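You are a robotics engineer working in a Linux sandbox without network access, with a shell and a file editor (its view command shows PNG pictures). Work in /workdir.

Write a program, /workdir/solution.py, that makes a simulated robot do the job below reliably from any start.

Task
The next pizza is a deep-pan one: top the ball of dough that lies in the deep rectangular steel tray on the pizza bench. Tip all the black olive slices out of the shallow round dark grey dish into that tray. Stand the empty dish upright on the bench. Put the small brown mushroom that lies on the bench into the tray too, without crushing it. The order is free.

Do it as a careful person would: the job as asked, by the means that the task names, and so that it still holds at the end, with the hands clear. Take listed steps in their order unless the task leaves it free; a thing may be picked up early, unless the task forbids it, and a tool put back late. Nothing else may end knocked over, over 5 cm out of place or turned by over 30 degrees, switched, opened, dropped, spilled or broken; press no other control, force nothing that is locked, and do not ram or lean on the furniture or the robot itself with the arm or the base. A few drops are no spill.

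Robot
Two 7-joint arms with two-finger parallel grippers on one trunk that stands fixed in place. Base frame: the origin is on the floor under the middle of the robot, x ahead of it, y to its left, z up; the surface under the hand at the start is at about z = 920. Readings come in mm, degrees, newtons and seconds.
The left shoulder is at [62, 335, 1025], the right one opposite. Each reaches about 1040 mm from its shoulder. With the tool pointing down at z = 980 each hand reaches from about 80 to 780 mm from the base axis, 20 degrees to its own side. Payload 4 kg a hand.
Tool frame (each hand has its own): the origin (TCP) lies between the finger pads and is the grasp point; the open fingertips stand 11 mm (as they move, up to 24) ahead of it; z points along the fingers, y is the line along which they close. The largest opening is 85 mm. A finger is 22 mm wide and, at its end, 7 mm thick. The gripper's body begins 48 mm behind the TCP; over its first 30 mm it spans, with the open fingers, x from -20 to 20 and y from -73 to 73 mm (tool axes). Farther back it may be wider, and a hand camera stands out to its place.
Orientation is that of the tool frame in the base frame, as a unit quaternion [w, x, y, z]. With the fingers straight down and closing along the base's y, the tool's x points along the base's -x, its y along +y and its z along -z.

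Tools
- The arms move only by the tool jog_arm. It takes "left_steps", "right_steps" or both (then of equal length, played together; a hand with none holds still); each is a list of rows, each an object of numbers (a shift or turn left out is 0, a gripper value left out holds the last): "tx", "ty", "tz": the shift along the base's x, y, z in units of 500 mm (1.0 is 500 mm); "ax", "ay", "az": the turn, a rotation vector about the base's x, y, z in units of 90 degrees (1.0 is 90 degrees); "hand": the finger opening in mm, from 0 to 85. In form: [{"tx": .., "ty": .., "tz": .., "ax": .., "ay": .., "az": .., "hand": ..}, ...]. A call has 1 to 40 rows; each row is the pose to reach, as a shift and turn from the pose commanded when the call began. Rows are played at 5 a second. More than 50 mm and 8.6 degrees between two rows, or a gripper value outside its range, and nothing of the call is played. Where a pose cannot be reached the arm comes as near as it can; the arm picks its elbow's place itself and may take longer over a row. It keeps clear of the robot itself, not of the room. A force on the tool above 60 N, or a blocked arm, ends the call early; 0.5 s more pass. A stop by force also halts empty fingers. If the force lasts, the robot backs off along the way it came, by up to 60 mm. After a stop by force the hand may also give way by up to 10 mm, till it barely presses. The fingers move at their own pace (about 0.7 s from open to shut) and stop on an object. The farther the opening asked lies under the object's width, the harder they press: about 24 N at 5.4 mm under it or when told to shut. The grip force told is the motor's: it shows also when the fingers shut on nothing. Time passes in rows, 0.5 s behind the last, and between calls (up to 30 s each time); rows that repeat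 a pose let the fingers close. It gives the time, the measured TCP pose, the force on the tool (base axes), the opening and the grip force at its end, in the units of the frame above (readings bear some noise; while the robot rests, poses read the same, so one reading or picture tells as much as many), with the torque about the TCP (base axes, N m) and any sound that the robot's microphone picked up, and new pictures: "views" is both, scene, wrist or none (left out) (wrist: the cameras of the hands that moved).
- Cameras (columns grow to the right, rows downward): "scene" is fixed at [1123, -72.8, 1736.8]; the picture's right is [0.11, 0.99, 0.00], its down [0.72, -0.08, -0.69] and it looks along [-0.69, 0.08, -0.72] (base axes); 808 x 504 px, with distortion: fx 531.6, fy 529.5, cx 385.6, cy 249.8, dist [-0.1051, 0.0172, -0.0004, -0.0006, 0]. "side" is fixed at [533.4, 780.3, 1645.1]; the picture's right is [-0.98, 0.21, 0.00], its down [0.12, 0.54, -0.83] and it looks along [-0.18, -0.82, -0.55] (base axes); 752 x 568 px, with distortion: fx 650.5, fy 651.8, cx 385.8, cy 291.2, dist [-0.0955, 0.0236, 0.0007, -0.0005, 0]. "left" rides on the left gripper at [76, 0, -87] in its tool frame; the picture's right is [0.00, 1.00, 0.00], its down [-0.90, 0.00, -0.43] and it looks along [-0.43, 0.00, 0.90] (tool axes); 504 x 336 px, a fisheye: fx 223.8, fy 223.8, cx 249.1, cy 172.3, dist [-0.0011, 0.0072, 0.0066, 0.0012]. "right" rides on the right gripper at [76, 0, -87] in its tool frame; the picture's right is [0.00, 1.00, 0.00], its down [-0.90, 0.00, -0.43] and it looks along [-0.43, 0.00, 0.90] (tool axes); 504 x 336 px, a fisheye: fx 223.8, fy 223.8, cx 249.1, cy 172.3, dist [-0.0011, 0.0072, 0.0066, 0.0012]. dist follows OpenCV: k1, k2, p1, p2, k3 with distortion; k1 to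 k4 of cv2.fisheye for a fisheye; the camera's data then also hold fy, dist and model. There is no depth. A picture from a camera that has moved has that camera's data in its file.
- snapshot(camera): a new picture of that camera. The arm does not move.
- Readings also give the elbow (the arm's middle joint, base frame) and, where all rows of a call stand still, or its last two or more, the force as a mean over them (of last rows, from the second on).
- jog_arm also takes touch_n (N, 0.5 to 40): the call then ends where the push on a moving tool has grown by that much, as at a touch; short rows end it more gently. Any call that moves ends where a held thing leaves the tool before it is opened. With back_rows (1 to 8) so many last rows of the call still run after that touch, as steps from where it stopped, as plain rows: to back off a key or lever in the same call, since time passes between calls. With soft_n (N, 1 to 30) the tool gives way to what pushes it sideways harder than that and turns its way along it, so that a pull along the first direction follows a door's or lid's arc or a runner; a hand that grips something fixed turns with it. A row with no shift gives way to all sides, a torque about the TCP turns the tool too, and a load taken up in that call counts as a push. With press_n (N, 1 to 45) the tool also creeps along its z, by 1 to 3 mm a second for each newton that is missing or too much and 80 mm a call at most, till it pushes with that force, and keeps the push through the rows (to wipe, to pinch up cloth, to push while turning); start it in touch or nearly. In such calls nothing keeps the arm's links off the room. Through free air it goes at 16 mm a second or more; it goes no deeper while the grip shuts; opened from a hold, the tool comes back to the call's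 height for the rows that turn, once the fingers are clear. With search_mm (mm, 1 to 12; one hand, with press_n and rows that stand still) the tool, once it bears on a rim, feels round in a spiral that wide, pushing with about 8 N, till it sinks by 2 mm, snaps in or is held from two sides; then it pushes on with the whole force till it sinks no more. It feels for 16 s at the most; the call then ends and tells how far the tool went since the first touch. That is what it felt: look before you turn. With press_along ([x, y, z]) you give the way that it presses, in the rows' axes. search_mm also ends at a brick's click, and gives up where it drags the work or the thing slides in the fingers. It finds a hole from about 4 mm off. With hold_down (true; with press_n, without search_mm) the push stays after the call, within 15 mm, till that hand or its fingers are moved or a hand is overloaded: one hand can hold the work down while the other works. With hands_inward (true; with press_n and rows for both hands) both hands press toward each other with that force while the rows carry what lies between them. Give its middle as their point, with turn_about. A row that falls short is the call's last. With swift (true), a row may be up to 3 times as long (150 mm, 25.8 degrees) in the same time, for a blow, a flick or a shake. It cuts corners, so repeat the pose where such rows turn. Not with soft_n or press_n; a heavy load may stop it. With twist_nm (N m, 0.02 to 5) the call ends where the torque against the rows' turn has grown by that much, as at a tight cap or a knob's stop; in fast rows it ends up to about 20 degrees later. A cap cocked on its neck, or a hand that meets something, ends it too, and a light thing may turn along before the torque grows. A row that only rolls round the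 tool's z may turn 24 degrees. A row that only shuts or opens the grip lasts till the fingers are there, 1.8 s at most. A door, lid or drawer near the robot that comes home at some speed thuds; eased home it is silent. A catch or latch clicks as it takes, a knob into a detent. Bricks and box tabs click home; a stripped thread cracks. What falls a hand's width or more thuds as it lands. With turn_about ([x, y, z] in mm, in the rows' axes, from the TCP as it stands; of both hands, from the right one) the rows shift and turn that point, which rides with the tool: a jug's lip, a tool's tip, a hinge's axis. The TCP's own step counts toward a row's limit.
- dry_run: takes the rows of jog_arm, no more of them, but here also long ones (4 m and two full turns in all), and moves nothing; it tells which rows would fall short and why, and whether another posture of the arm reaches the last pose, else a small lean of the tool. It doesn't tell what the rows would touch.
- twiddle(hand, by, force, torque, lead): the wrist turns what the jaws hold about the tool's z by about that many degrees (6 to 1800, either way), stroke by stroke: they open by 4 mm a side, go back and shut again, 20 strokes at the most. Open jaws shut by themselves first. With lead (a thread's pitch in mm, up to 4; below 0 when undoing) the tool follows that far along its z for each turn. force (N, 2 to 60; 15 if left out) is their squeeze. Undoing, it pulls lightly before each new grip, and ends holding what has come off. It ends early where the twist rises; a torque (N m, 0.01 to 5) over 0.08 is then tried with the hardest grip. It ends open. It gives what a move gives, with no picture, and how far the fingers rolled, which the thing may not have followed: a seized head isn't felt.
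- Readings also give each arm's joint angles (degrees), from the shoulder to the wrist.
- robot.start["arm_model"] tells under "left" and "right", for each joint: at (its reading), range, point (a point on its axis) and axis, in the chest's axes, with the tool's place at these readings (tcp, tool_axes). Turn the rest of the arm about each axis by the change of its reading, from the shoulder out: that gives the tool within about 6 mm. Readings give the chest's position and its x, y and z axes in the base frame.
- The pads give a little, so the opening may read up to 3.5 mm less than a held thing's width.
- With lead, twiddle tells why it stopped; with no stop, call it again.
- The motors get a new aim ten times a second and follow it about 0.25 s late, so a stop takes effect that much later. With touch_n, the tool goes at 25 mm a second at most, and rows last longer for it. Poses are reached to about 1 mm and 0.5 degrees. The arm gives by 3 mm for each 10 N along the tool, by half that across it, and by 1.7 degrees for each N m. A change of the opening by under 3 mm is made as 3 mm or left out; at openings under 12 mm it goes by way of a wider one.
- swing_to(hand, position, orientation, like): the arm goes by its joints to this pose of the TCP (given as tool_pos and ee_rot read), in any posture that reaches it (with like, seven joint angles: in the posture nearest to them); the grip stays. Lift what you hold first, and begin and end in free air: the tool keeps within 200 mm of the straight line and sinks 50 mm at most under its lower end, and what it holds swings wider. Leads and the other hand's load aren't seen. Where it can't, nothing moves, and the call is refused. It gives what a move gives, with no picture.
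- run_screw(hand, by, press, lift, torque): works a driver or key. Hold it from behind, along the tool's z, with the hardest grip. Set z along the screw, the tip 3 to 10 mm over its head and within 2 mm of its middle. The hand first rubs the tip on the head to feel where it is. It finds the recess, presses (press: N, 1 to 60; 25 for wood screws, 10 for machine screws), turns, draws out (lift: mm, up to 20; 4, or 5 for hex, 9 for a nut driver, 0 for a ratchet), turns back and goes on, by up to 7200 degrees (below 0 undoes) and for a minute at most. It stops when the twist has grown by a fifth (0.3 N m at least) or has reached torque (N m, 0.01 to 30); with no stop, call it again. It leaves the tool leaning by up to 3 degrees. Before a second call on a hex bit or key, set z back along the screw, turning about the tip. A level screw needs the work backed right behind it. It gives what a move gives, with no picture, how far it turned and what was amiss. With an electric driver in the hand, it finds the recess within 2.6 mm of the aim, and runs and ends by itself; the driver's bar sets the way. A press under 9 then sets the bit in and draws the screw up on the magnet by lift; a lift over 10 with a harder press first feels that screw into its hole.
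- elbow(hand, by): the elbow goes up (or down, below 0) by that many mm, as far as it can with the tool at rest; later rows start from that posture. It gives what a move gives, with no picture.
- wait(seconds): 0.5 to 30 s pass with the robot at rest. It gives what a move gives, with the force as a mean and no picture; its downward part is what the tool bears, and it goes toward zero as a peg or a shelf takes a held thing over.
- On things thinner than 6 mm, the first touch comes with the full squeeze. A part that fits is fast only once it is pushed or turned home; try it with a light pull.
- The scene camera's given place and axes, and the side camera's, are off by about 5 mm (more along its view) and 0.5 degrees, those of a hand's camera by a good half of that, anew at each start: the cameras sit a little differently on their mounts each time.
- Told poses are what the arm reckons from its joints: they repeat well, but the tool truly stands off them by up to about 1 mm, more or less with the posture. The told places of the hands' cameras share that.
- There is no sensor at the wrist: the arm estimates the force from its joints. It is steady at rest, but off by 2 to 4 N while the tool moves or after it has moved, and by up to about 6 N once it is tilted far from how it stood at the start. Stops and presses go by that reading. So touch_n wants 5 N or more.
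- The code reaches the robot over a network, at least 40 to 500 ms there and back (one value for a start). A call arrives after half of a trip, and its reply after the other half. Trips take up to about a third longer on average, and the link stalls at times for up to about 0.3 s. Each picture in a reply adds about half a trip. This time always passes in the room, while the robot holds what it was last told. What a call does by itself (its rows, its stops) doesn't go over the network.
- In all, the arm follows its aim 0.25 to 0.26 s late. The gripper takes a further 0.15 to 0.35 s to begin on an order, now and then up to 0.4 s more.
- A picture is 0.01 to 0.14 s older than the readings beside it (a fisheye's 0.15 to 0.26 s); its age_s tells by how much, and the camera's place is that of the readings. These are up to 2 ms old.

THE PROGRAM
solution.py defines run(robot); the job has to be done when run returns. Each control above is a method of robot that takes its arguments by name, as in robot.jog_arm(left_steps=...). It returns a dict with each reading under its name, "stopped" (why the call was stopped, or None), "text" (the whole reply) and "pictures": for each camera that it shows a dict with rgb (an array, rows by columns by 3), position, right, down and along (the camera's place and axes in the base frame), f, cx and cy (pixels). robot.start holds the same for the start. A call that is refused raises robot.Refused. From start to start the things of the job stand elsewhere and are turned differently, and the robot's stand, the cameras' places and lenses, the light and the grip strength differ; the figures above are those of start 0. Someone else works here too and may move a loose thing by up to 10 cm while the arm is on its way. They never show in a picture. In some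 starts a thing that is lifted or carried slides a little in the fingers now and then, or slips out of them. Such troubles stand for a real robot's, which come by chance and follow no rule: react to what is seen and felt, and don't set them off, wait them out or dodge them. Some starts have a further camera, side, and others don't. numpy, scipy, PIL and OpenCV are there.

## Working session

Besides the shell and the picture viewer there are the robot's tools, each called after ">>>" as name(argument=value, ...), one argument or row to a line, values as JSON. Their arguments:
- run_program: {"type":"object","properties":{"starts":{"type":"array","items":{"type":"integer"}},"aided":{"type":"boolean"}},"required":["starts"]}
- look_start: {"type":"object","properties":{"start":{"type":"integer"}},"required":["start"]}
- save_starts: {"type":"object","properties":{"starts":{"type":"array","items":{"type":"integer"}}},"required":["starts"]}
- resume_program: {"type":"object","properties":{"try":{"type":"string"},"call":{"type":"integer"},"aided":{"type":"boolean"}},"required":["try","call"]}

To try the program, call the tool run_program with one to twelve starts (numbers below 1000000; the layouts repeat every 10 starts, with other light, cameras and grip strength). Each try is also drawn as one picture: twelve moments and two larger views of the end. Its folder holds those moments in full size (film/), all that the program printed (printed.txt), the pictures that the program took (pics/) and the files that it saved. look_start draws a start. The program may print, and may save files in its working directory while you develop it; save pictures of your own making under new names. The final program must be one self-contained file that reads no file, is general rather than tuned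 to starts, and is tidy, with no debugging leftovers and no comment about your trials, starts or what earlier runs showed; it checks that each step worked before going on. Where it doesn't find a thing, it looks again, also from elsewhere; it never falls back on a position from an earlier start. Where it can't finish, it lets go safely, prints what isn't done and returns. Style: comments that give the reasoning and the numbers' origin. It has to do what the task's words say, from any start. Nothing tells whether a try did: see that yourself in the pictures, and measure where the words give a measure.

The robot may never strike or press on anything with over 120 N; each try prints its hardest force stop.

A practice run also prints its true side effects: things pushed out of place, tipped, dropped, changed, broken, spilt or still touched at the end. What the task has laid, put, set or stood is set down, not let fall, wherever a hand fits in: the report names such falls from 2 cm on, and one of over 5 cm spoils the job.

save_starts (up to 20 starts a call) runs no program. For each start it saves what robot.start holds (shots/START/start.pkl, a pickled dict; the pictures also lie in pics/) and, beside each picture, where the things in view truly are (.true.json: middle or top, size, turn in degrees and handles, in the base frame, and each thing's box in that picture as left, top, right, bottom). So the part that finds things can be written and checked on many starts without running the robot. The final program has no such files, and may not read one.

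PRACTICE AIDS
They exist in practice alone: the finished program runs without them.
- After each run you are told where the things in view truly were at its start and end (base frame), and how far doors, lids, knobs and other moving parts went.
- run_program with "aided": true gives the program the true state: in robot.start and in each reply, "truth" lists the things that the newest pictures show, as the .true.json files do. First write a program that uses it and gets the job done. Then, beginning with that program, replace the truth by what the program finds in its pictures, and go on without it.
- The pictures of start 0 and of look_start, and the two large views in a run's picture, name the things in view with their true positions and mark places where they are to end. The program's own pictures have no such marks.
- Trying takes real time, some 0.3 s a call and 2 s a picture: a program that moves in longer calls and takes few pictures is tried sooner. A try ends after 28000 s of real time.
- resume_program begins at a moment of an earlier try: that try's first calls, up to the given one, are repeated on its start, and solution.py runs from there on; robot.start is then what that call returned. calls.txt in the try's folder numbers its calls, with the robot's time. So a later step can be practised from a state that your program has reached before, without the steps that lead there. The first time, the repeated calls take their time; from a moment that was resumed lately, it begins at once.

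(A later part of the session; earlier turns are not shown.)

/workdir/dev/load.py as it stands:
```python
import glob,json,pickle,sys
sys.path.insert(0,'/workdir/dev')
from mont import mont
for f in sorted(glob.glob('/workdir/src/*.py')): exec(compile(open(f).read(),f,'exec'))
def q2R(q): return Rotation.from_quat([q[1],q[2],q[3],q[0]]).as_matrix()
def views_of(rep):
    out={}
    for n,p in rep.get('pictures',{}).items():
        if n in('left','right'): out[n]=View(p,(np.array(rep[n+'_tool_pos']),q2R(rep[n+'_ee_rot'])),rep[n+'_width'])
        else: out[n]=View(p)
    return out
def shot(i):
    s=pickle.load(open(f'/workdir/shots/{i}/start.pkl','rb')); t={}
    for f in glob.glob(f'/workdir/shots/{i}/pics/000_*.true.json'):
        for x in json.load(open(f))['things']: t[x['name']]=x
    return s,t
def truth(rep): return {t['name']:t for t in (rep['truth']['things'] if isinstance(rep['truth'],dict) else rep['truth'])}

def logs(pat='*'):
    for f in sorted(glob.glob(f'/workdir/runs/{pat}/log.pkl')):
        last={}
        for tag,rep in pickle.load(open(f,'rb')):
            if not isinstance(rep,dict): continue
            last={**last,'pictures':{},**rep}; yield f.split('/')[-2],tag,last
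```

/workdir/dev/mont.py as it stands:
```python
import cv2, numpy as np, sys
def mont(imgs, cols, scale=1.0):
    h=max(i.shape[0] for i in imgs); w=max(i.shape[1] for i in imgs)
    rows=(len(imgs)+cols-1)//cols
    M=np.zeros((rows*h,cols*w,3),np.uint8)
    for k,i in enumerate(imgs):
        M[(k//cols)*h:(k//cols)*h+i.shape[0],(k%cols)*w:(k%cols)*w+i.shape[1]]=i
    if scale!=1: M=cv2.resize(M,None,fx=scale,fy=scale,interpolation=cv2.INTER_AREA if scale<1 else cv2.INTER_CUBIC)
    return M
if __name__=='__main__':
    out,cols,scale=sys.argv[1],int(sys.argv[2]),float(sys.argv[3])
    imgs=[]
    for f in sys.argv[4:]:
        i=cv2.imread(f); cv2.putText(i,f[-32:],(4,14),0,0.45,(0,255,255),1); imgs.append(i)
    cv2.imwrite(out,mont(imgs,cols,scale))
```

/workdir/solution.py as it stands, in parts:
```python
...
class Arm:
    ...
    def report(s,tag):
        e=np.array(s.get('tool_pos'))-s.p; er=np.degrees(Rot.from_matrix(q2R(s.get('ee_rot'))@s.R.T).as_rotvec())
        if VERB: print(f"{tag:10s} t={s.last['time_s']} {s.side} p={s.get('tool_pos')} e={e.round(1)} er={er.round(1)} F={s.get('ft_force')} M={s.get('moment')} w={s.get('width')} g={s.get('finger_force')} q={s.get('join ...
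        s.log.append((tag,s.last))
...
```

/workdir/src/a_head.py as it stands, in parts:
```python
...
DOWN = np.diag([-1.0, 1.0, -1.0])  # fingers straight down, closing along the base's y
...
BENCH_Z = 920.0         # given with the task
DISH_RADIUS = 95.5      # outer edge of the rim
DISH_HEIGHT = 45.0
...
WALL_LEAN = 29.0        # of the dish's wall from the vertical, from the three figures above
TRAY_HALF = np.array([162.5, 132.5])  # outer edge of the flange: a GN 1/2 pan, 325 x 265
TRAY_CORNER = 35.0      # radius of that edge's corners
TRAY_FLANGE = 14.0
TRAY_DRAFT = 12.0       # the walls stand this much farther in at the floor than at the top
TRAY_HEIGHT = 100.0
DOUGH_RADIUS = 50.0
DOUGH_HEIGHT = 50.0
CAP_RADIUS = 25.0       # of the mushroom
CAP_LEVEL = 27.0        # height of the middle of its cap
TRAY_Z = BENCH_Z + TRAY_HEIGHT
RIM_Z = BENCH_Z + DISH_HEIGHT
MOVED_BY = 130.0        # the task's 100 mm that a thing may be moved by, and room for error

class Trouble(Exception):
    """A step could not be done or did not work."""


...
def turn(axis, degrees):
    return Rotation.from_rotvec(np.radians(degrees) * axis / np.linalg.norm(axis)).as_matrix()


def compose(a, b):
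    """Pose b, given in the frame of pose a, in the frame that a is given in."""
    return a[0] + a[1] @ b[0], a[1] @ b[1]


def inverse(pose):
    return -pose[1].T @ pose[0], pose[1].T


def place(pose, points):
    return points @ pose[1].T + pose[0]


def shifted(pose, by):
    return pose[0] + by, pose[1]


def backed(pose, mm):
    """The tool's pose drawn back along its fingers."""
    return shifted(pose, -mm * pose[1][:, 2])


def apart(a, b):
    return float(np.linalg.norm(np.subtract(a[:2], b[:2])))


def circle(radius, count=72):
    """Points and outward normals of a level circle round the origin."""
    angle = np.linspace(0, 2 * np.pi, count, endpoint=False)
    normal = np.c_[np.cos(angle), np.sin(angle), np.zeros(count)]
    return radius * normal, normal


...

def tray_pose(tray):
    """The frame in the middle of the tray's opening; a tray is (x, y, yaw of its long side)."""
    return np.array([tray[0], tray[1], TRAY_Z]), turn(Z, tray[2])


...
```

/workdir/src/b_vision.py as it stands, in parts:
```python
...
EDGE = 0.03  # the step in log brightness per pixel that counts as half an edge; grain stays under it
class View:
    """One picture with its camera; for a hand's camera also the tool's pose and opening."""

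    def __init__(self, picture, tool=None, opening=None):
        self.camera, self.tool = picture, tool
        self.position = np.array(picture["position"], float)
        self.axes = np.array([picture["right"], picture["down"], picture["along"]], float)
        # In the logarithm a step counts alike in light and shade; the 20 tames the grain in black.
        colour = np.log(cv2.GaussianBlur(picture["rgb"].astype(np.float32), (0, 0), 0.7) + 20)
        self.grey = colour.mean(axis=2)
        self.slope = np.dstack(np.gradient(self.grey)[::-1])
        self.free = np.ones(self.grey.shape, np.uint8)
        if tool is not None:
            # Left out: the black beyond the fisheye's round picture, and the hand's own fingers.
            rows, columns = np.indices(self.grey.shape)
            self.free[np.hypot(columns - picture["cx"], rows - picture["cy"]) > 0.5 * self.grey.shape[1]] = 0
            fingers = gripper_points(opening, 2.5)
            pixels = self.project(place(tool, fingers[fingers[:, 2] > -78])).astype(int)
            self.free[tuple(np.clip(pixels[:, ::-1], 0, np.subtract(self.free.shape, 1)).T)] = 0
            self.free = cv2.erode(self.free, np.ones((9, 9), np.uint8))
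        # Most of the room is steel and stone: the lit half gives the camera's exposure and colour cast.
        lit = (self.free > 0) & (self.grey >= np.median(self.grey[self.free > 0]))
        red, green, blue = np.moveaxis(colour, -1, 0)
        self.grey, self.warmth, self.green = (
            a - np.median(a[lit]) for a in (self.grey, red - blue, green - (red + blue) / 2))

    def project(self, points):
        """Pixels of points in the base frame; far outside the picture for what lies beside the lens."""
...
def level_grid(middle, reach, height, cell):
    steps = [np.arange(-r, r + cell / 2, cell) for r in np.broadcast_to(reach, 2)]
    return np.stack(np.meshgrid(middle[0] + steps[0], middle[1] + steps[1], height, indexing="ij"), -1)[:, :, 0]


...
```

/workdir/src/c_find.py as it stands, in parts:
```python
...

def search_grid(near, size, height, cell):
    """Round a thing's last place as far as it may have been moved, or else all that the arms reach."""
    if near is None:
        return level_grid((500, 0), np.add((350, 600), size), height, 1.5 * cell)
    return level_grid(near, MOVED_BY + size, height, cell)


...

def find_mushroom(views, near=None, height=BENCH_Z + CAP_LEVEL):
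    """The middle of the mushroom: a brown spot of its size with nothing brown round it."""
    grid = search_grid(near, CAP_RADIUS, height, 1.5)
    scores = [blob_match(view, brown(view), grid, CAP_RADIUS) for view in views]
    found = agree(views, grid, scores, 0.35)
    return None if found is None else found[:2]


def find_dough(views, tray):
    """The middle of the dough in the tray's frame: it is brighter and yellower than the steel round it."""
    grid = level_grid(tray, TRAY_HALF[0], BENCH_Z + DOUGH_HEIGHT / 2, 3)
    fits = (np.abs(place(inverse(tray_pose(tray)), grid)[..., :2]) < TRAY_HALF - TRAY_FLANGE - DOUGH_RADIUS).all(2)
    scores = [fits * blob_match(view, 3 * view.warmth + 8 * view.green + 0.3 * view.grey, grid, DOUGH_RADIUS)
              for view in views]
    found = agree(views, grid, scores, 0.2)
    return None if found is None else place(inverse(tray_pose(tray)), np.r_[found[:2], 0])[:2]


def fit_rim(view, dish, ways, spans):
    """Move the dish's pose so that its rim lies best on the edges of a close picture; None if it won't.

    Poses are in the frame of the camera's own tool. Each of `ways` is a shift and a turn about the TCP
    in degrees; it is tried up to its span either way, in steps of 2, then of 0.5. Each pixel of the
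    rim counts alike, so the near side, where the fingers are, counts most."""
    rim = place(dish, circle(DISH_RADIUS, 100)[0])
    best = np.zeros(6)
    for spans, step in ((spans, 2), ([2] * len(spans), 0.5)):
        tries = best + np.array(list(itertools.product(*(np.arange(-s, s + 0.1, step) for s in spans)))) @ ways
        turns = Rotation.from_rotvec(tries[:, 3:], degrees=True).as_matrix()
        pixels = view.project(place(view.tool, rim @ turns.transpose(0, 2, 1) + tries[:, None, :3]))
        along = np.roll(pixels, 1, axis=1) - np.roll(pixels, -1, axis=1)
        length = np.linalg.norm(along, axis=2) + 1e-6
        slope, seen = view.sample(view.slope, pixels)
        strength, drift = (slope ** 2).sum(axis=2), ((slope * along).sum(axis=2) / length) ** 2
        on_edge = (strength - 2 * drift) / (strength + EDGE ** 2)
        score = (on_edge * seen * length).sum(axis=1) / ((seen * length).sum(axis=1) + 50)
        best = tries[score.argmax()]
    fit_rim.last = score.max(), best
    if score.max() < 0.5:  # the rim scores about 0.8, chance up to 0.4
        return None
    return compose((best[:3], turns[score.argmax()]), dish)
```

View /workdir/v/a.png

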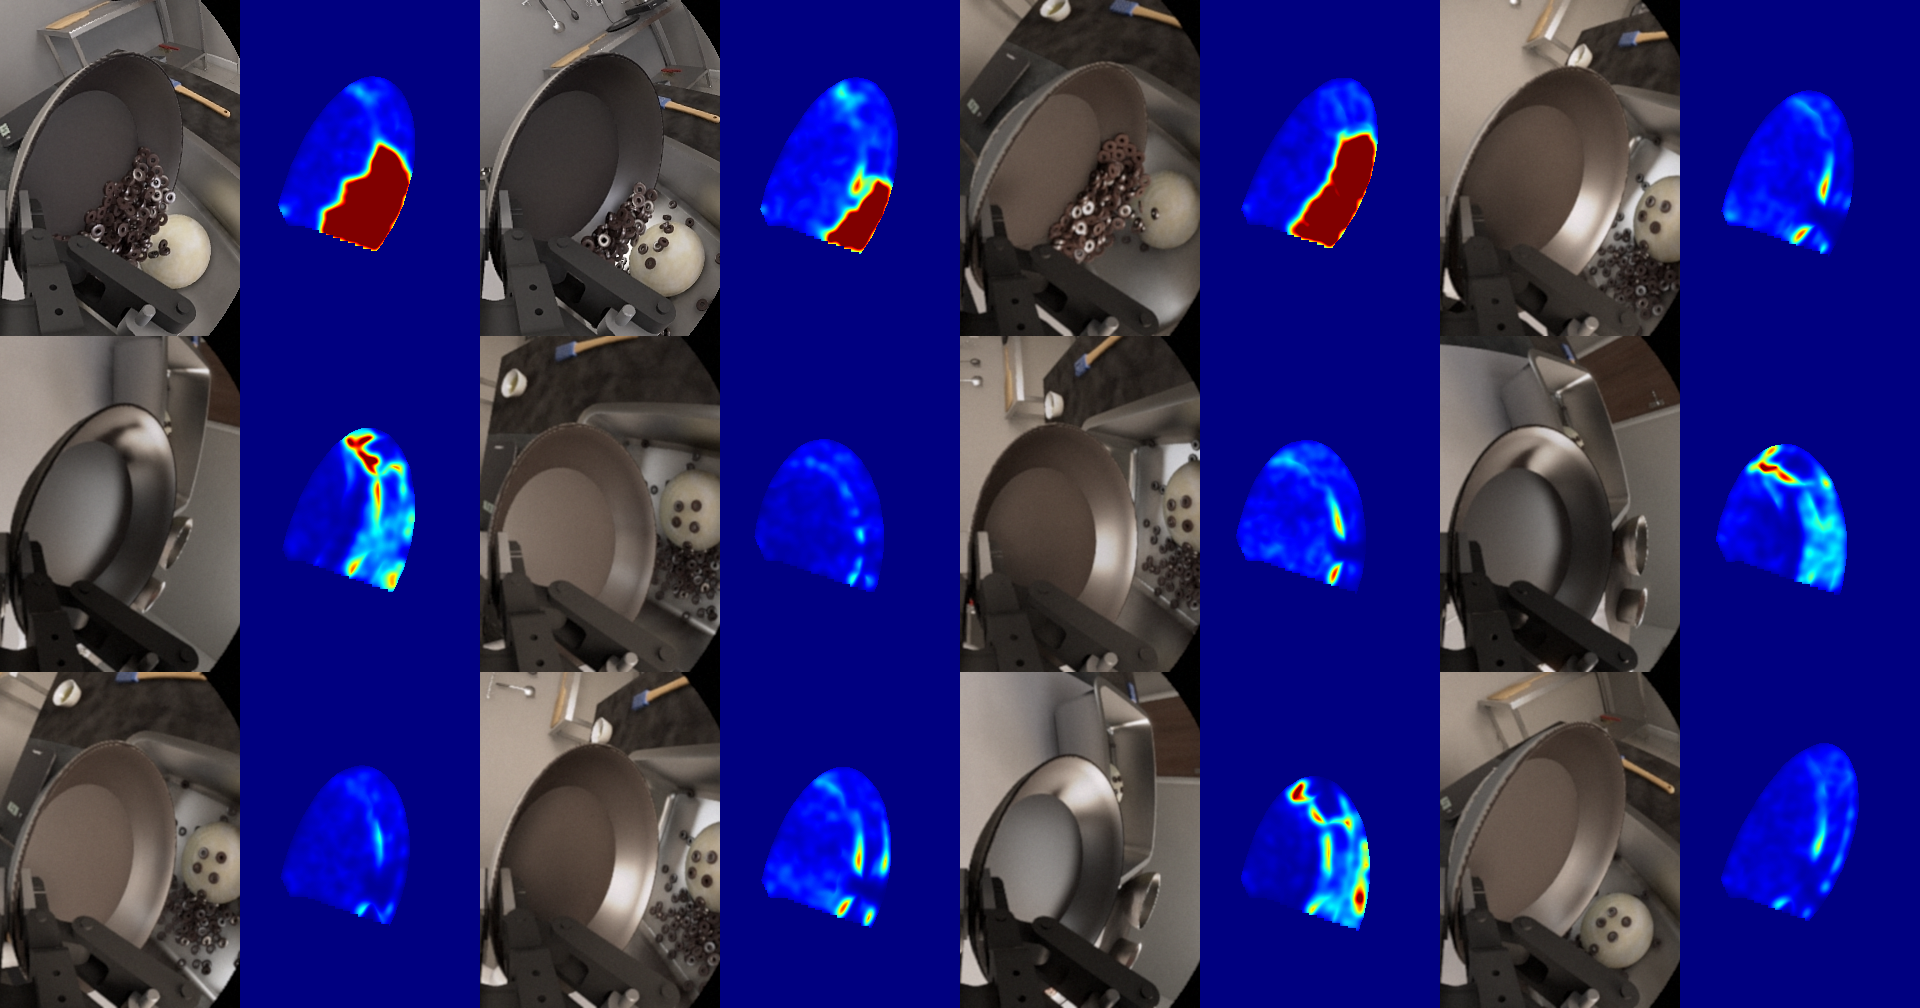

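```bash
cd /workdir/dev; cat > t11.py <<'EOF'
from load import *
im=[]
def resp(v,dish):
    mask=np.zeros_like(v.free); cv2.fillPoly(mask,[v.project(place(dish,circle(DISH_RADIUS-14)[0])).astype(np.int32)],1)
    mask&=v.free
    s=4*v.camera['f']/np.linalg.norm(place(dish,-40*Z)-v.position)
    hi=v.grey-ndimage.gaussian_filter(v.grey,s/2)
    gy,gx=np.gradient(hi); g=(gx+1j*gy)*mask; f=g**2/(np.abs(g)**2+EDGE**2)
    r=ndimage.gaussian_filter(np.abs(f),s)-np.abs(ndimage.gaussian_filter(f,s))
    h=ndimage.gaussian_filter((np.median(v.green[mask>0])-v.green)*mask,s)
    h0=ndimage.gaussian_filter(-v.green*mask,s)
    return r*mask,h0*mask,mask,s
out=[]
for f,tag,rep in logs('00[23678]*'):
    if 'right' not in rep['pictures']: continue
    t=truth(rep)['stoneware dish']; v=views_of(rep)['right']
    if tag in('pre','pre2','at','look','','shut'):
        dish=(np.r_[t['centre'][:2],RIM_Z],np.eye(3)); held=compose(inverse(v.tool),dish)
    else:
        held=fit_rim(v,held,np.array([[0,0,1,0,0,0],[0,0,0,0,.5,0]]),[14,28]) or held; dish=compose(v.tool,held)
    r,h,mask,s=resp(v,dish); out.append(f'{f[:3]} {tag:5s} {r.max():.2f} {h.max():.3f}')
    if len(im)<9 and (tag in('a90','a105') or f>'006' and tag in('90','120','back')):
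        o=v.camera['rgb'][:,:,::-1].copy(); im.append(np.hstack([o[:,260:460],cv2.applyColorMap(np.clip(r*400,0,255).astype(np.uint8),2)[:,260:460],cv2.applyColorMap(np.clip(h*5000,0,255).astype(np.uint8),2)[:,260:460]]))
for i in range(0,len(out),5): print(' | '.join(out[i:i+5]))
cv2.imwrite('/workdir/v/a.png',mont(im,3))
EOF
python3 t11.py
```

```text
002 pre   0.86 0.064 | 002 pre2  0.89 0.057 | 002 at    0.89 0.061 | 002 shut  0.90 0.061 | 002 l10   0.91 0.067
002 l50   0.90 0.061 | 002 l50   0.91 0.061 | 002 down  0.90 0.062 | 002 pre   0.83 0.062 | 003 pre   0.92 0.059
003 at    0.93 0.058 | 003 shut  0.92 0.058 | 003 lift  0.94 0.057 | 003 a15   0.93 0.061 | 003 a30   0.93 0.070
003 a45   0.92 0.078 | 003 a60   0.94 0.075 | 003 a75   0.94 0.081 | 003 a90   0.89 0.083 | 003 a105  0.88 0.070
003 a120  0.14 0.030 | 003 back  0.23 0.026 | 003 down  0.28 0.026 | 003 pre   0.23 0.030 | 003 look  0.11 0.026
006 shut  0.89 0.035 | 006 lift  0.90 0.040 | 006 90    0.89 0.073 | 006 120   0.09 0.028 | 006 back  0.33 0.016
006 pre   0.39 0.016 | 006 shut  0.48 0.011 | 006 lift  0.45 0.016 | 006 90    0.08 0.029 | 006 120   0.10 0.028
006 back  0.43 0.020 | 006 pre   0.20 0.015 | 006 shut  0.30 0.009 | 006 lift  0.31 0.008 | 006 90    0.07 0.025
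006 120   0.09 0.029 | 006 back  0.45 0.008 | 006 pre   0.35 0.016 | 006 shut  0.31 0.009 | 006 lift  0.33 0.012
006 90    0.08 0.023 | 006 120   0.12 0.028 | 006 back  0.34 0.010 | 006 pre   0.35 0.016 | 007 pre   0.91 0.062
007 pre   0.26 0.026 | 007 pre   0.55 0.026 | 007 pre   0.32 0.028 | 007 pre   0.92 0.061 | 007 pre   0.29 0.014
007 pre   0.09 0.014 | 007 pre   0.33 0.016 | 007 pre   0.91 0.063 | 007 pre   0.13 0.021 | 007 pre   0.29 0.019
007 pre   0.09 0.016 | 008       0.34 0.026 | 008       0.32 0.029
```

View /workdir/v/a.png

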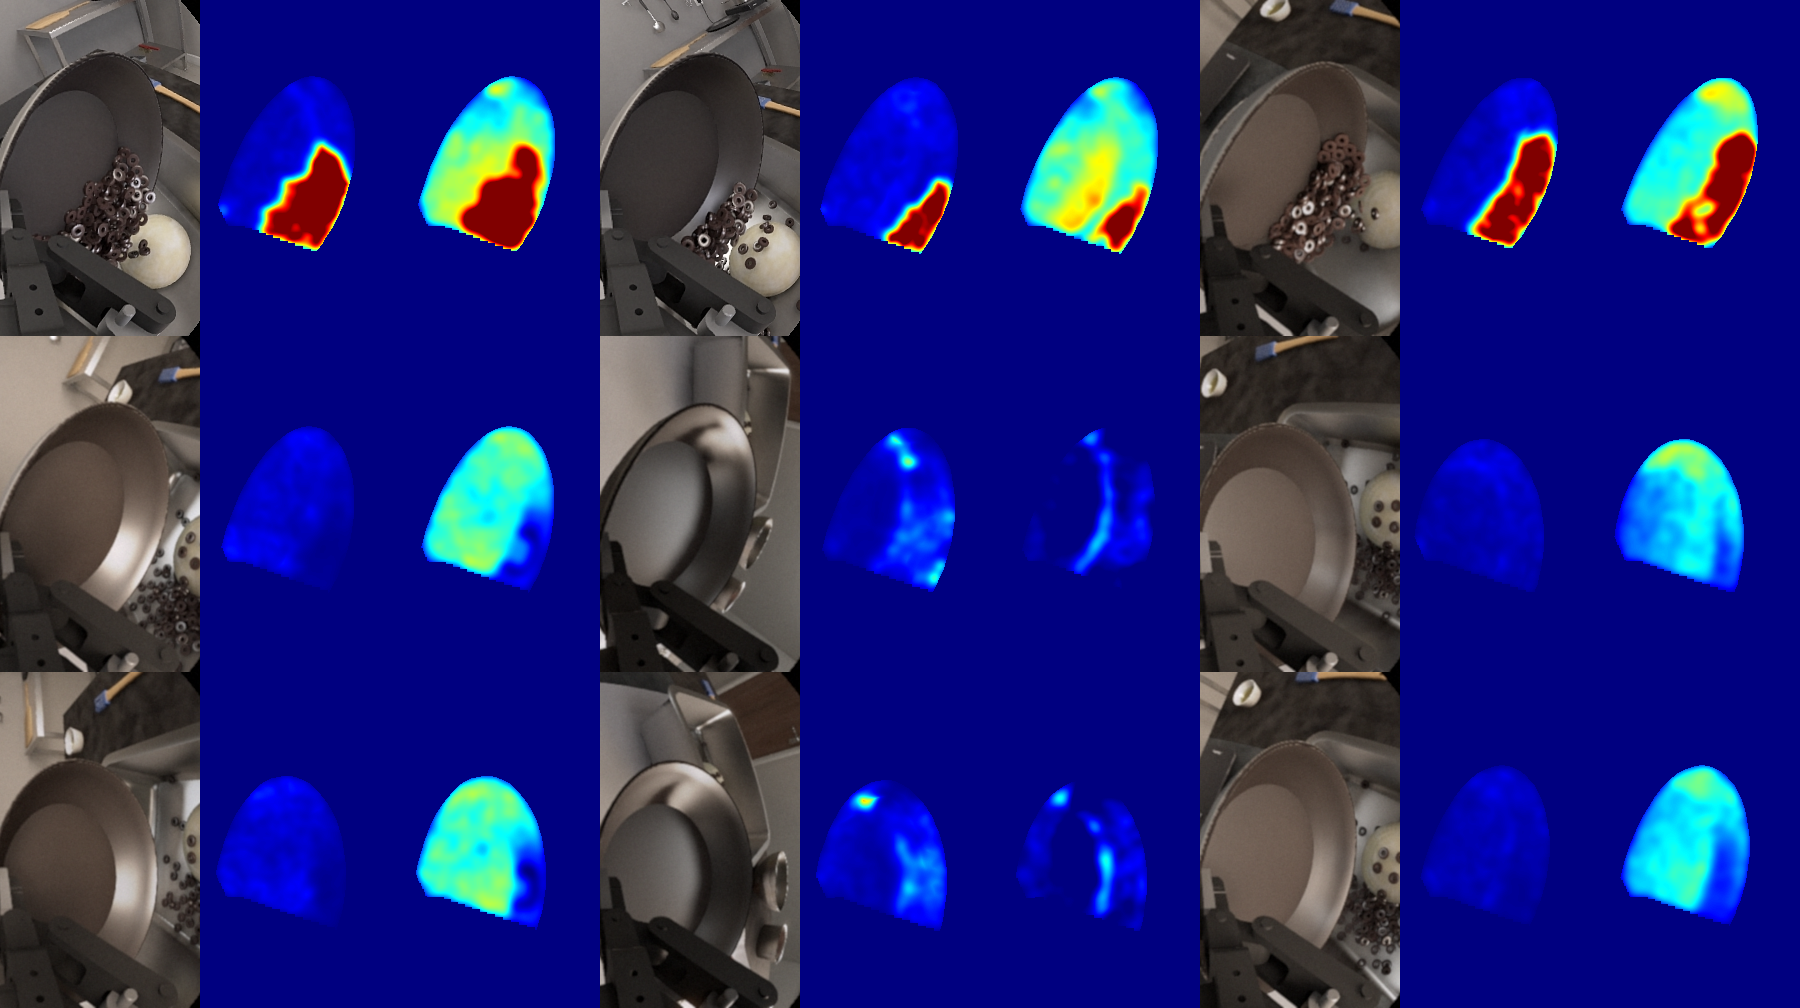

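```bash
cd /workdir; python3 - <<'EOF'
s=open('src/c_find.py').read()
s=s.replace("    fit_rim.last = score.max(), best\n","")
s=s.replace('''def search_grid(near, size, height, cell):
    """Round a thing's last place as far as it may have been moved, or else all that the arms reach."""
    if near is None:
        return level_grid((500, 0), np.add((350, 600), size), height, 1.5 * cell)
    return level_grid(near, MOVED_BY + size, height, cell)
''','''def search_grid(near, size, height, cell, within=MOVED_BY):
    """Round a thing's last place as far as it may have been moved, or else all that the arms reach."""
    if near is None:
        return level_grid((500, 0), np.add((350, 600), size), height, 1.5 * cell)
    return level_grid(near, within + size, height, cell)
''')
s=s.replace('''height=BENCH_Z + CAP_LEVEL):''','''height=BENCH_Z + CAP_LEVEL, within=MOVED_BY):''').replace("search_grid(near, CAP_RADIUS, height, 1.5)","search_grid(near, CAP_RADIUS, height, 1.5, within)")
s=s.replace('''def find_dough(''','''def mushroom_in_hand(view):
    """How far ahead of the TCP the mushroom sits in the fingers; None if it isn't there."""
    height = view.tool[0][2] - 8
    seen = find_mushroom([view], view.tool[0], height, within=25)
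    if seen is None or apart(seen, view.tool[0]) > 22:
        return None
    spot, camera = place(inverse(view.tool), np.array([np.r_[seen, height], view.position]))
    return camera[2] + (spot[2] - camera[2]) * camera[0] / (camera[0] - spot[0])


def find_dough(''')
s+='''

def dish_up_close(view, near):
    """The middle of the dish on the bench, if it still stands about at `near`.

    A camera's place is least sure along its view, so that error is fitted too and then taken out."""
    ways = np.array([X, Y, view.axes[2]]) @ view.tool[1]
    dish = fit_rim(view, compose(inverse(view.tool), standing(near)), np.c_[ways, 0 * ways], (14, 14, 18))
    if dish is None:
        return None
    middle = compose(view.tool, dish)[0]
    return (middle - view.axes[2] * (middle[2] - RIM_Z) / view.axes[2, 2])[:2]


def olives_in(view, dish):
    """Whether olives lie in the dish: small rings have fine edges that run every way, which
    neither the glaze's soft highlights nor the one sharp edge round its floor have."""
    inside = np.zeros_like(view.free)
    cv2.fillPoly(inside, [view.project(place(dish, circle(DISH_RADIUS - 14)[0])).astype(np.int32)], 1)
    size = 4 * view.camera["f"] / np.linalg.norm(place(dish, -DISH_HEIGHT * Z) - view.position)  # 4 mm
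    down, right = np.gradient(view.grey - ndimage.gaussian_filter(view.grey, size / 2))
    slope = (right + 1j * down) * (inside & view.free)
    field = slope ** 2 / (np.abs(slope) ** 2 + EDGE ** 2)
    every_way = ndimage.gaussian_filter(np.abs(field), size) - np.abs(ndimage.gaussian_filter(field, size))
    return every_way.max() > 0.6  # olives give up to 0.9, the bare dish mostly under 0.4
'''
open('src/c_find.py','w').write(s)
s=open('src/b_vision.py').read()
s=s.replace("def __init__(self, picture, tool=None, opening=None):","def __init__(self, picture, offset=0.0, tool=None, opening=None):").replace('np.array(picture["position"], float)','np.array(picture["position"], float) + offset')
open('src/b_vision.py','w').write(s)
s=open('src/a_head.py').read()
s=s.replace('''def tray_pose(tray):''','''def standing(middle, yaw=0.0):
    """The pose of the dish on the bench; its frame lies in the middle of its rim."""
    return np.array([middle[0], middle[1], RIM_Z]), turn(Z, yaw)


def tray_pose(tray):''')
s=s.replace('''class Trouble(Exception):
    """A step could not be done or did not work."""
''','''class Trouble(Exception):
    """A step could not be done or did not work."""
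''')
s=s.replace('''def circle(''','''def bearing(way):
    return np.degrees(np.arctan2(way[1], way[0]))


def circle(''')
s+='''

def outside(*gaps):
    """The distance from a body, given the distances from each of the faces that bound it."""
    gaps = np.array(gaps)
    return np.linalg.norm(np.maximum(gaps, 0), axis=0) + np.minimum(gaps.max(axis=0), 0)


def clearance(points, tray, dough=None, dish=None):
    """The least distance of points from the tray's walls, the dough and the dish; below 0 inside them."""
    x, y, z = place(inverse(tray_pose(tray)), points).T
    edge = outside(np.abs(x) - TRAY_HALF[0] + TRAY_CORNER, np.abs(y) - TRAY_HALF[1] + TRAY_CORNER) - TRAY_CORNER
    gaps = [outside(np.maximum(edge, TRAY_DRAFT * z / TRAY_HEIGHT - TRAY_FLANGE - edge), z)]
    if dough is not None:
        gaps.append(outside(np.hypot(x - dough[0], y - dough[1]) - DOUGH_RADIUS, z + TRAY_HEIGHT - DOUGH_HEIGHT))
    if dish is not None:
        gaps.append(outside(np.linalg.norm(points[:, :2] - dish, axis=1) - DISH_RADIUS, points[:, 2] - RIM_Z))
    return float(np.min(gaps))
'''
open('src/a_head.py','w').write(s)
s=open('dev/load.py').read()
s=s.replace("View(p,(np.array","View(p,0,(np.array")
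open('dev/load.py','w').write(s)
EOF
cat > src/d_hand.py <<'EOF'


# ---------------------------------------------------------------- the arms

SAFE_Z = TRAY_Z + 70  # from here up a hand, also with the mushroom in it, passes over everything


class Hand:
    """One arm with its gripper and its camera."""

    def __init__(self, robot, side):
        self.robot, self.side, self.reply = robot, side, robot.start
        self.sign = 1 if side == "left" else -1
        self.parked = False
        self.still_holds = None  # while something is carried: a test for whether it is still there
        self.camera_offset = np.zeros(3)  # in the tool's frame
        model = robot.start["arm_model"][side]
        shoulder, elbow, wrist = np.array(model["point"])[[1, 3, 5]]
        self.shoulder = robot.start["chest position"] + shoulder @ robot.start["chest axes"]
        self.length = np.linalg.norm(model["tcp"] - wrist)
        # 35 mm short of a straight arm, where the joints would race.
        self.reach = np.linalg.norm(elbow - shoulder) + np.linalg.norm(wrist - elbow) - 35

    def read(self, name):
        return self.reply[f"{self.side}_{name}"]

    def pose(self):
        return np.array(self.read("tool_pos")), Rotation.from_quat(np.roll(self.read("ee_rot"), -1)).as_matrix()

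    def view(self):
        tool = self.pose()
        picture = self.robot.snapshot(camera=self.side)["pictures"][self.side]
        return View(picture, tool[1] @ self.camera_offset, tool, self.read("width"))

    def wrist(self, pose):
        return backed(pose, self.length)[0]

    def within_reach(self, pose):
        """The pose with the tool leaned toward the shoulder as far as the arm's length asks."""
        for _ in range(30):
            if np.linalg.norm(self.wrist(pose) - self.shoulder) <= self.reach:
                break
            pose = pose[0], turn(np.cross(pose[1][:, 2], pose[0] - self.shoulder), 1.5) @ pose[1]
        return pose

    def twist(self, pose):
        """The tool's yaw against the arm's own direction, 0 to 360: the last joint can't turn through 0."""
        return self.sign * (bearing(-pose[1][:, 0]) - bearing(self.wrist(pose) - self.shoulder)) % 360

    def downward(self, point, twist):
        """The pose with the fingers pointing down at a point."""
        point = np.array(point, float)
        return point, turn(Z, bearing(point - self.shoulder) + self.sign * twist) @ DOWN

    def steps(self, way, mm, degrees):
        """Poses from here through those of `way`, at most so far apart."""
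        poses = []
        for (start, axes), end in zip([self.pose()] + way, way):
            shift, swing = end[0] - start, Rotation.from_matrix(end[1] @ axes.T).as_rotvec()
            count = int(max(np.linalg.norm(shift) / mm, np.degrees(np.linalg.norm(swing)) / degrees)) + 1
            poses += [(start + part * shift, Rotation.from_rotvec(part * swing).as_matrix() @ axes)
                      for part in np.arange(1, count + 1) / count]
        return poses

    def rows(self, poses):
        """Rows count from the measured pose, which also makes up for the arm's give under a load."""
        start, axes = self.pose()
        rows = [np.r_[(point - start) / 500, Rotation.from_matrix(to @ axes.T).as_rotvec(degrees=True) / 90]
                for point, to in poses]
        return [dict(zip(("tx", "ty", "tz", "ax", "ay", "az"), map(float, row))) for row in rows]

    def can(self, way):
        reply = self.robot.dry_run(**{f"{self.side}_steps": self.rows(way)})
        return "fall short" not in reply["text"]

    def move(self, way, mm=35, degrees=7.5, touch=None):
        """Follow the poses of `way`. With touch (N) it ends at a touch, and returns whether there was one."""
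        self.parked = False
        guard = {} if touch is None else {"touch_n": touch}
        poses = self.steps(way, mm, degrees)
        while poses:
            self.reply = self.robot.jog_arm(**{f"{self.side}_steps": self.rows(poses[:40])}, **guard)
            stopped, done = self.reply["stopped"], 40
            if stopped and "left the tool" in stopped:
                # A light hold can lose touch for a moment, so the camera decides.
                if self.still_holds and not self.still_holds():
                    raise Trouble("it slipped out of the fingers")
                done = 1 + int(np.argmin([np.linalg.norm(point - self.pose()[0]) for point, _ in poses[:40]]))
            elif stopped and touch:
                return True
            elif stopped:
                raise Trouble(stopped)
            elif np.linalg.norm(poses[:40][-1][0] - self.pose()[0]) > 10:
                raise Trouble(f"the {self.side} hand can't reach")
            poses = self.steps(poses[done:], mm + 1, degrees + 0.5)
        return False

    def grip(self, opening):
        """Set the fingers; they may take 0.75 s to begin and 0.7 s to get there."""
        self.reply = self.robot.jog_arm(**{f"{self.side}_steps": [{"hand": float(opening)}] * 4})

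    def route(self, pose):
        """The way to a pose; a long turn gets a stop half way, so that it goes round the free side."""
        here = self.pose()
        if abs(self.twist(here) - self.twist(pose)) < 150:
            return [pose]
        half = self.downward((here[0] + pose[0]) / 2, (self.twist(here) + self.twist(pose)) / 2)
        return [self.within_reach(half), pose]

    def rise(self, height=SAFE_Z):
        point, axes = self.pose()
        if point[2] < height - 5:
            self.move([self.within_reach((np.r_[point[:2], height], axes))], mm=25)

    def swing(self, pose):
        """Go by the joints into the posture with the elbow up; a swing may sink by 50 mm."""
        self.rise(SAFE_Z + 50)
        self.parked = False
        self.reply = self.robot.swing_to(
            hand=self.side, position=pose[0].tolist(), like=[0, 0, 0, 80, 0, 100, 180 - self.twist(pose)],
            orientation=np.roll(Rotation.from_matrix(pose[1]).as_quat(), 1).tolist())
        if self.reply["stopped"]:
            raise Trouble(self.reply["stopped"])

    def park(self):
        """Wait high up before its own shoulder, out of the other arm's way."""
        if not self.parked:
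            self.swing(self.downward((340, 370 * self.sign, 1200), 30))
            self.parked = True
EOF
cat > dev/e7.py <<'EOF'
def dish_grip(sign):
    out = turn(Z, sign * 140) @ X
    up_wall = np.sin(np.radians(WALL_LEAN)) * out + np.cos(np.radians(WALL_LEAN)) * Z
    x = sign * np.cross(Z, out)
    return (DISH_RADIUS - 2) * out - 11 * up_wall, np.c_[x, np.cross(-up_wall, x), -up_wall]
def tipped(tray,sign,tilt,z,az):
    R=turn(Z,sign*az)@turn(Y,tilt); lip=np.r_[tray[:2],z]-25*turn(Z,sign*az)@X-[10,0,0]
    return lip-DISH_RADIUS*R[:,0],R
def run(robot):
    H={s:Hand(robot,s) for s in('left','right')}
    for h in H.values():
        h.park(); print(h.side,h.reply['time_s'],h.read('joint angles'),h.shoulder,h.length,h.reach)
    for side,dishes in (('right',[(350,-213),(350,-113),(350,-63),(354,25),(354,125),(450,-63),(450,90)]),('left',[(350,-63),(354,25),(354,125),(450,90)])):
      h=H[side]; g=dish_grip(h.sign)
      for d in dishes:
        tray=np.array([d[0]+260,np.clip(d[1]+60,-30,70)]); line=f'{side} {d}: '
        for yaw in (70,55,40,25,10,-5,-20):
            grasp=compose(standing(d,h.sign*yaw),g); pre=backed(grasp,45); hover=shifted(pre,100*Z)
            way=h.route(hover)+[pre,grasp,shifted(grasp,130*Z)]+[compose(tipped(tray,h.sign,*p),g) for p in ((20,1080,35),(45,1040,50),(60,1022,60),(90,1015,70),(120,1020,75),(135,1020,75))]
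            t=robot.dry_run(**{side+'_steps':h.rows(way)})['text']
            w=h.wrist(grasp); w2=h.wrist(pre)
            line+=f"\n   {yaw} sh={np.linalg.norm(w-h.shoulder):.0f} pole={np.hypot(*w2[:2]):.0f} n={len(way)} "+t[t.find(':')+1:][:90]
        print(line)
EOF
cat src/a_head.py src/b_vision.py src/c_find.py src/d_hand.py dev/e7.py > solution.py
```

```text
(no output)
```

>>> run_program(
  starts=[0],
  aided=true,
)

```text
start 0: the program ran to its end; ended at 9 s after 79 calls; force stops 0; side effects: none; picture: runs/011_start0/film.png
truly, at the start (base frame, mm): stoneware dish middle [376.0, -92.0, 943.0], turned 98.0 degrees; dough tray middle [660.0, -30.0, 970.0], turned 90.0 degrees; pizza bench top [677.0, -360.0, 920.0], turned 90.0 degrees; mushroom middle [316.0, 215.0, 942.0], turned -165.0 degrees
truly, at the end (base frame, mm): stoneware dish middle [376.0, -92.0, 943.0], turned 98.0 degrees; dough tray middle [660.0, -30.0, 970.0], turned 90.0 degrees; pizza bench top [677.0, -360.0, 920.0], turned 90.0 degrees; mushroom middle [316.0, 215.0, 942.0], turned -165.0 degrees; sauce ladle middle [365.0, 460.0, 950.0], turned 98.0 degrees; serving spoon middle [455.0, 450.0, 931.0], turned 93.0 degrees; kitchen scale tare button middle [549.0, 420.0, 939.0], slid to -0.0 (shut 0.0, open 2.0); baking paper middle [565.0, -403.0, 924.0], its own corners [[732.0, -565.0, 971.0], [733.0, -247.0, 970.0], [388.0, -228.0, 920.0], [388.0, -576.0, 921.0]], 100% lying open; pizza middle [568.0, -398.0, 923.0]; pepper strip middle [591.0, -515.0, 929.0]; kitchen scale middle [635.0, 475.0, 929.0], turned -90.0 degrees
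truly, parts that move: kitchen scale tare button slides from 0 (shut) to 2 (open) mm: -0 at the start, -0 to -0 on the way, -0 at the end
row is in reach
   40 sh=505 pole=156 n=10 every row is in reach
   25 sh=451 pole=118 n=10 every row is in reach
   10 sh=405 pole=129 n=10 every row is in reach
   -5 sh=375 pole=180 n=10 every row is in reach
   -20 sh=367 pole=245 n=10 every row is in reach
right (450, -63): 
   70 sh=476 pole=235 n=11 every row is in reach
   55 sh=420 pole=199 n=10 every row is in reach
   40 sh=370 pole=200 n=10 every row is in reach
   25 sh=331 pole=238 n=10 every row is in reach
   10 sh=311 pole=296 n=10 every row is in reach
   -5 sh=315 pole=363 n=10 every row is in reach
   -20 sh=342 pole=431 n=10 every row is in reach
right (450, 90): 
   70 sh=608 pole=315 n=11 every row is in reach
   55 sh=550 pole=254 n=10 every row is in reach
   40 sh=494 pole=210 n=10 every row is in reach
   25 sh=444 pole=200 n=10 every row is in reach
   10 sh=409 pole=228 n=10 every row is in reach
   -5 sh=393 pole=282 n=10 every row is in reach
   -20 sh=401 pole=347 n=10 every row is in reach
left (350, -63): 
   70 sh=561 pole=230 n=11 every row is in reach
   55 sh=505 pole=164 n=11 every row is in reach
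   40 sh=449 pole=110 n=10 every row is in reach
   25 sh=396 pole=99 n=10 every row is in reach
   10 sh=353 pole=142 n=10 every row is in reach
   -5 sh=328 pole=205 n=10 every row is in reach
   -20 sh=325 pole=273 n=10 every row is in reach
left (354, 25): 
   70 sh=482 pole=166 n=11 every row is in reach
   55 sh=427 pole=111 n=11 every row is in reach
   40 sh=373 pole=97 n=10 every row is in reach
   25 sh=326 pole=138 n=10 every row is in reach
   10 sh=290 pole=202 n=10 every row is in reach
   -5 sh=275 pole=269 n=10 every row is in reach
   -20 sh=285 pole=336 n=10 every row is in reach
left (354, 125): 
   70 sh=395 pole=129 n=11 every row is in reach
   55 sh=344 pole=118 n=11 every row is in reach
   40 sh=296 pole=156 n=10 every row is in reach
   25 sh=258 pole=218 n=10 every row is in reach
   10 sh=237 pole=286 n=10  row 9, 10 (row 9: joint 1, 6 at its end (1 is at the shoulder); short by 11.0 mm and 4.0 
   -5 sh=240 pole=353 n=10 every row is in reach
   -20 sh=265 pole=416 n=10 every row is in reach
left (450, 90): 
   70 sh=454 pole=228 n=11 every row is in reach
   55 sh=399 pole=200 n=10 every row is in reach
   40 sh=351 pole=210 n=10 every row is in reach
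   25 sh=315 pole=254 n=10 every row is in reach
   10 sh=299 pole=315 n=10 every row is in reach
   -5 sh=307 pole=382 n=10 every row is in reach
   -20 sh=338 pole=449 n=10 every row is in reach
```

```bash
cd /workdir; cat $(ls -d runs/* | tail -1)/printed.txt
```

```text
left 2.1 [-4.7, -3.5, 3.5, 81.5, 0.2, 101.9, 150.7] [  62.3  334.8 1024.6] 309.5013731795063 700.2103401760928
right 4.0 [2.7, -3.6, 10.2, 81.8, 0.6, 101.8, 150.4] [  62.1 -335.  1024.6] 309.50012924068386 700.1663029946901
right (350, -213): 
   70 sh=325 pole=150 n=11 every row is in reach
   55 sh=279 pole=176 n=11 every row is in reach
   40 sh=241 pole=231 n=10 every row is in reach
   25 sh=218 pole=297 n=10  row 3 (row 3: joint 4 at its end (1 is at the shoulder); short by 33.0 mm and 0.0 degrees
   10 sh=217 pole=365 n=10  row 3, 10 (row 3: joint 4, 7 at its end (1 is at the shoulder); short by 32.0 mm and 0.0 
   -5 sh=239 pole=430 n=10  row 3 (row 3: joint 4, 7 at its end (1 is at the shoulder); short by 6.0 mm and 0.0 degre
   -20 sh=276 pole=490 n=11 every row is in reach
right (350, -113): 
   70 sh=404 pole=126 n=11 every row is in reach
   55 sh=353 pole=109 n=11 every row is in reach
   40 sh=304 pole=144 n=10 every row is in reach
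   25 sh=264 pole=206 n=10 every row is in reach
   10 sh=240 pole=273 n=10 every row is in reach
   -5 sh=240 pole=340 n=10 every row is in reach
   -20 sh=263 pole=403 n=10 every row is in reach
right (350, -63): 
   70 sh=447 pole=142 n=11 every row is in reach
   55 sh=394 pole=99 n=11 every row is in reach
   40 sh=342 pole=110 n=10 every row is in reach
   25 sh=297 pole=164 n=10 every row is in reach
   10 sh=266 pole=230 n=10 every row is in reach
   -5 sh=256 pole=298 n=10 every row is in reach
   -20 sh=271 pole=363 n=10 every row is in reach
right (354, 25): 
   70 sh=527 pole=202 n=11 every row is in reach
   55 sh=471 pole=138 n=11 every row is in reach
   40 sh=416 pole=97 n=10 every row is in reach
   25 sh=365 pole=111 n=10 every row is in reach
   10 sh=325 pole=166 n=10 every row is in reach
   -5 sh=304 pole=233 n=10 every row is in reach
   -20 sh=307 pole=300 n=10 every row is in reach
right (354, 125): 
   70 sh=619 pole=286 n=11 every row is in reach
   55 sh=563 pole=218 n=11 every row is in reach
   40 sh=505 pole=156 n=10 every row is in reach
   25 sh=451 pole=118 n=10 every row is in reach
   10 sh=405 pole=129 n=10 every row is in reach
   -5 sh=375 pole=180 n=10 every row is in reach
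   -20 sh=367 pole=245 n=10 every row is in reach
right (450, -63): 
   70 sh=476 pole=235 n=11 every row is in reach
   55 sh=420 pole=199 n=10 every row is in reach
   40 sh=370 pole=200 n=10 every row is in reach
   25 sh=331 pole=238 n=10 every row is in reach
   10 sh=311 pole=296 n=10 every row is in reach
   -5 sh=315 pole=363 n=10 every row is in reach
   -20 sh=342 pole=431 n=10 every row is in reach
right (450, 90): 
   70 sh=608 pole=315 n=11 every row is in reach
   55 sh=550 pole=254 n=10 every row is in reach
   40 sh=494 pole=210 n=10 every row is in reach
   25 sh=444 pole=200 n=10 every row is in reach
   10 sh=409 pole=228 n=10 every row is in reach
   -5 sh=393 pole=282 n=10 every row is in reach
   -20 sh=401 pole=347 n=10 every row is in reach
left (350, -63): 
   70 sh=561 pole=230 n=11 every row is in reach
   55 sh=505 pole=164 n=11 every row is in reach
   40 sh=449 pole=110 n=10 every row is in reach
   25 sh=396 pole=99 n=10 every row is in reach
   10 sh=353 pole=142 n=10 every row is in reach
   -5 sh=328 pole=205 n=10 every row is in reach
   -20 sh=325 pole=273 n=10 every row is in reach
left (354, 25): 
   70 sh=482 pole=166 n=11 every row is in reach
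   55 sh=427 pole=111 n=11 every row is in reach
   40 sh=373 pole=97 n=10 every row is in reach
   25 sh=326 pole=138 n=10 every row is in reach
   10 sh=290 pole=202 n=10 every row is in reach
   -5 sh=275 pole=269 n=10 every row is in reach
   -20 sh=285 pole=336 n=10 every row is in reach
left (354, 125): 
   70 sh=395 pole=129 n=11 every row is in reach
   55 sh=344 pole=118 n=11 every row is in reach
   40 sh=296 pole=156 n=10 every row is in reach
   25 sh=258 pole=218 n=10 every row is in reach
   10 sh=237 pole=286 n=10  row 9, 10 (row 9: joint 1, 6 at its end (1 is at the shoulder); short by 11.0 mm and 4.0 
   -5 sh=240 pole=353 n=10 every row is in reach
   -20 sh=265 pole=416 n=10 every row is in reach
left (450, 90): 
   70 sh=454 pole=228 n=11 every row is in reach
   55 sh=399 pole=200 n=10 every row is in reach
   40 sh=351 pole=210 n=10 every row is in reach
   25 sh=315 pole=254 n=10 every row is in reach
   10 sh=299 pole=315 n=10 every row is in reach
   -5 sh=307 pole=382 n=10 every row is in reach
   -20 sh=338 pole=449 n=10 every row is in reach
```

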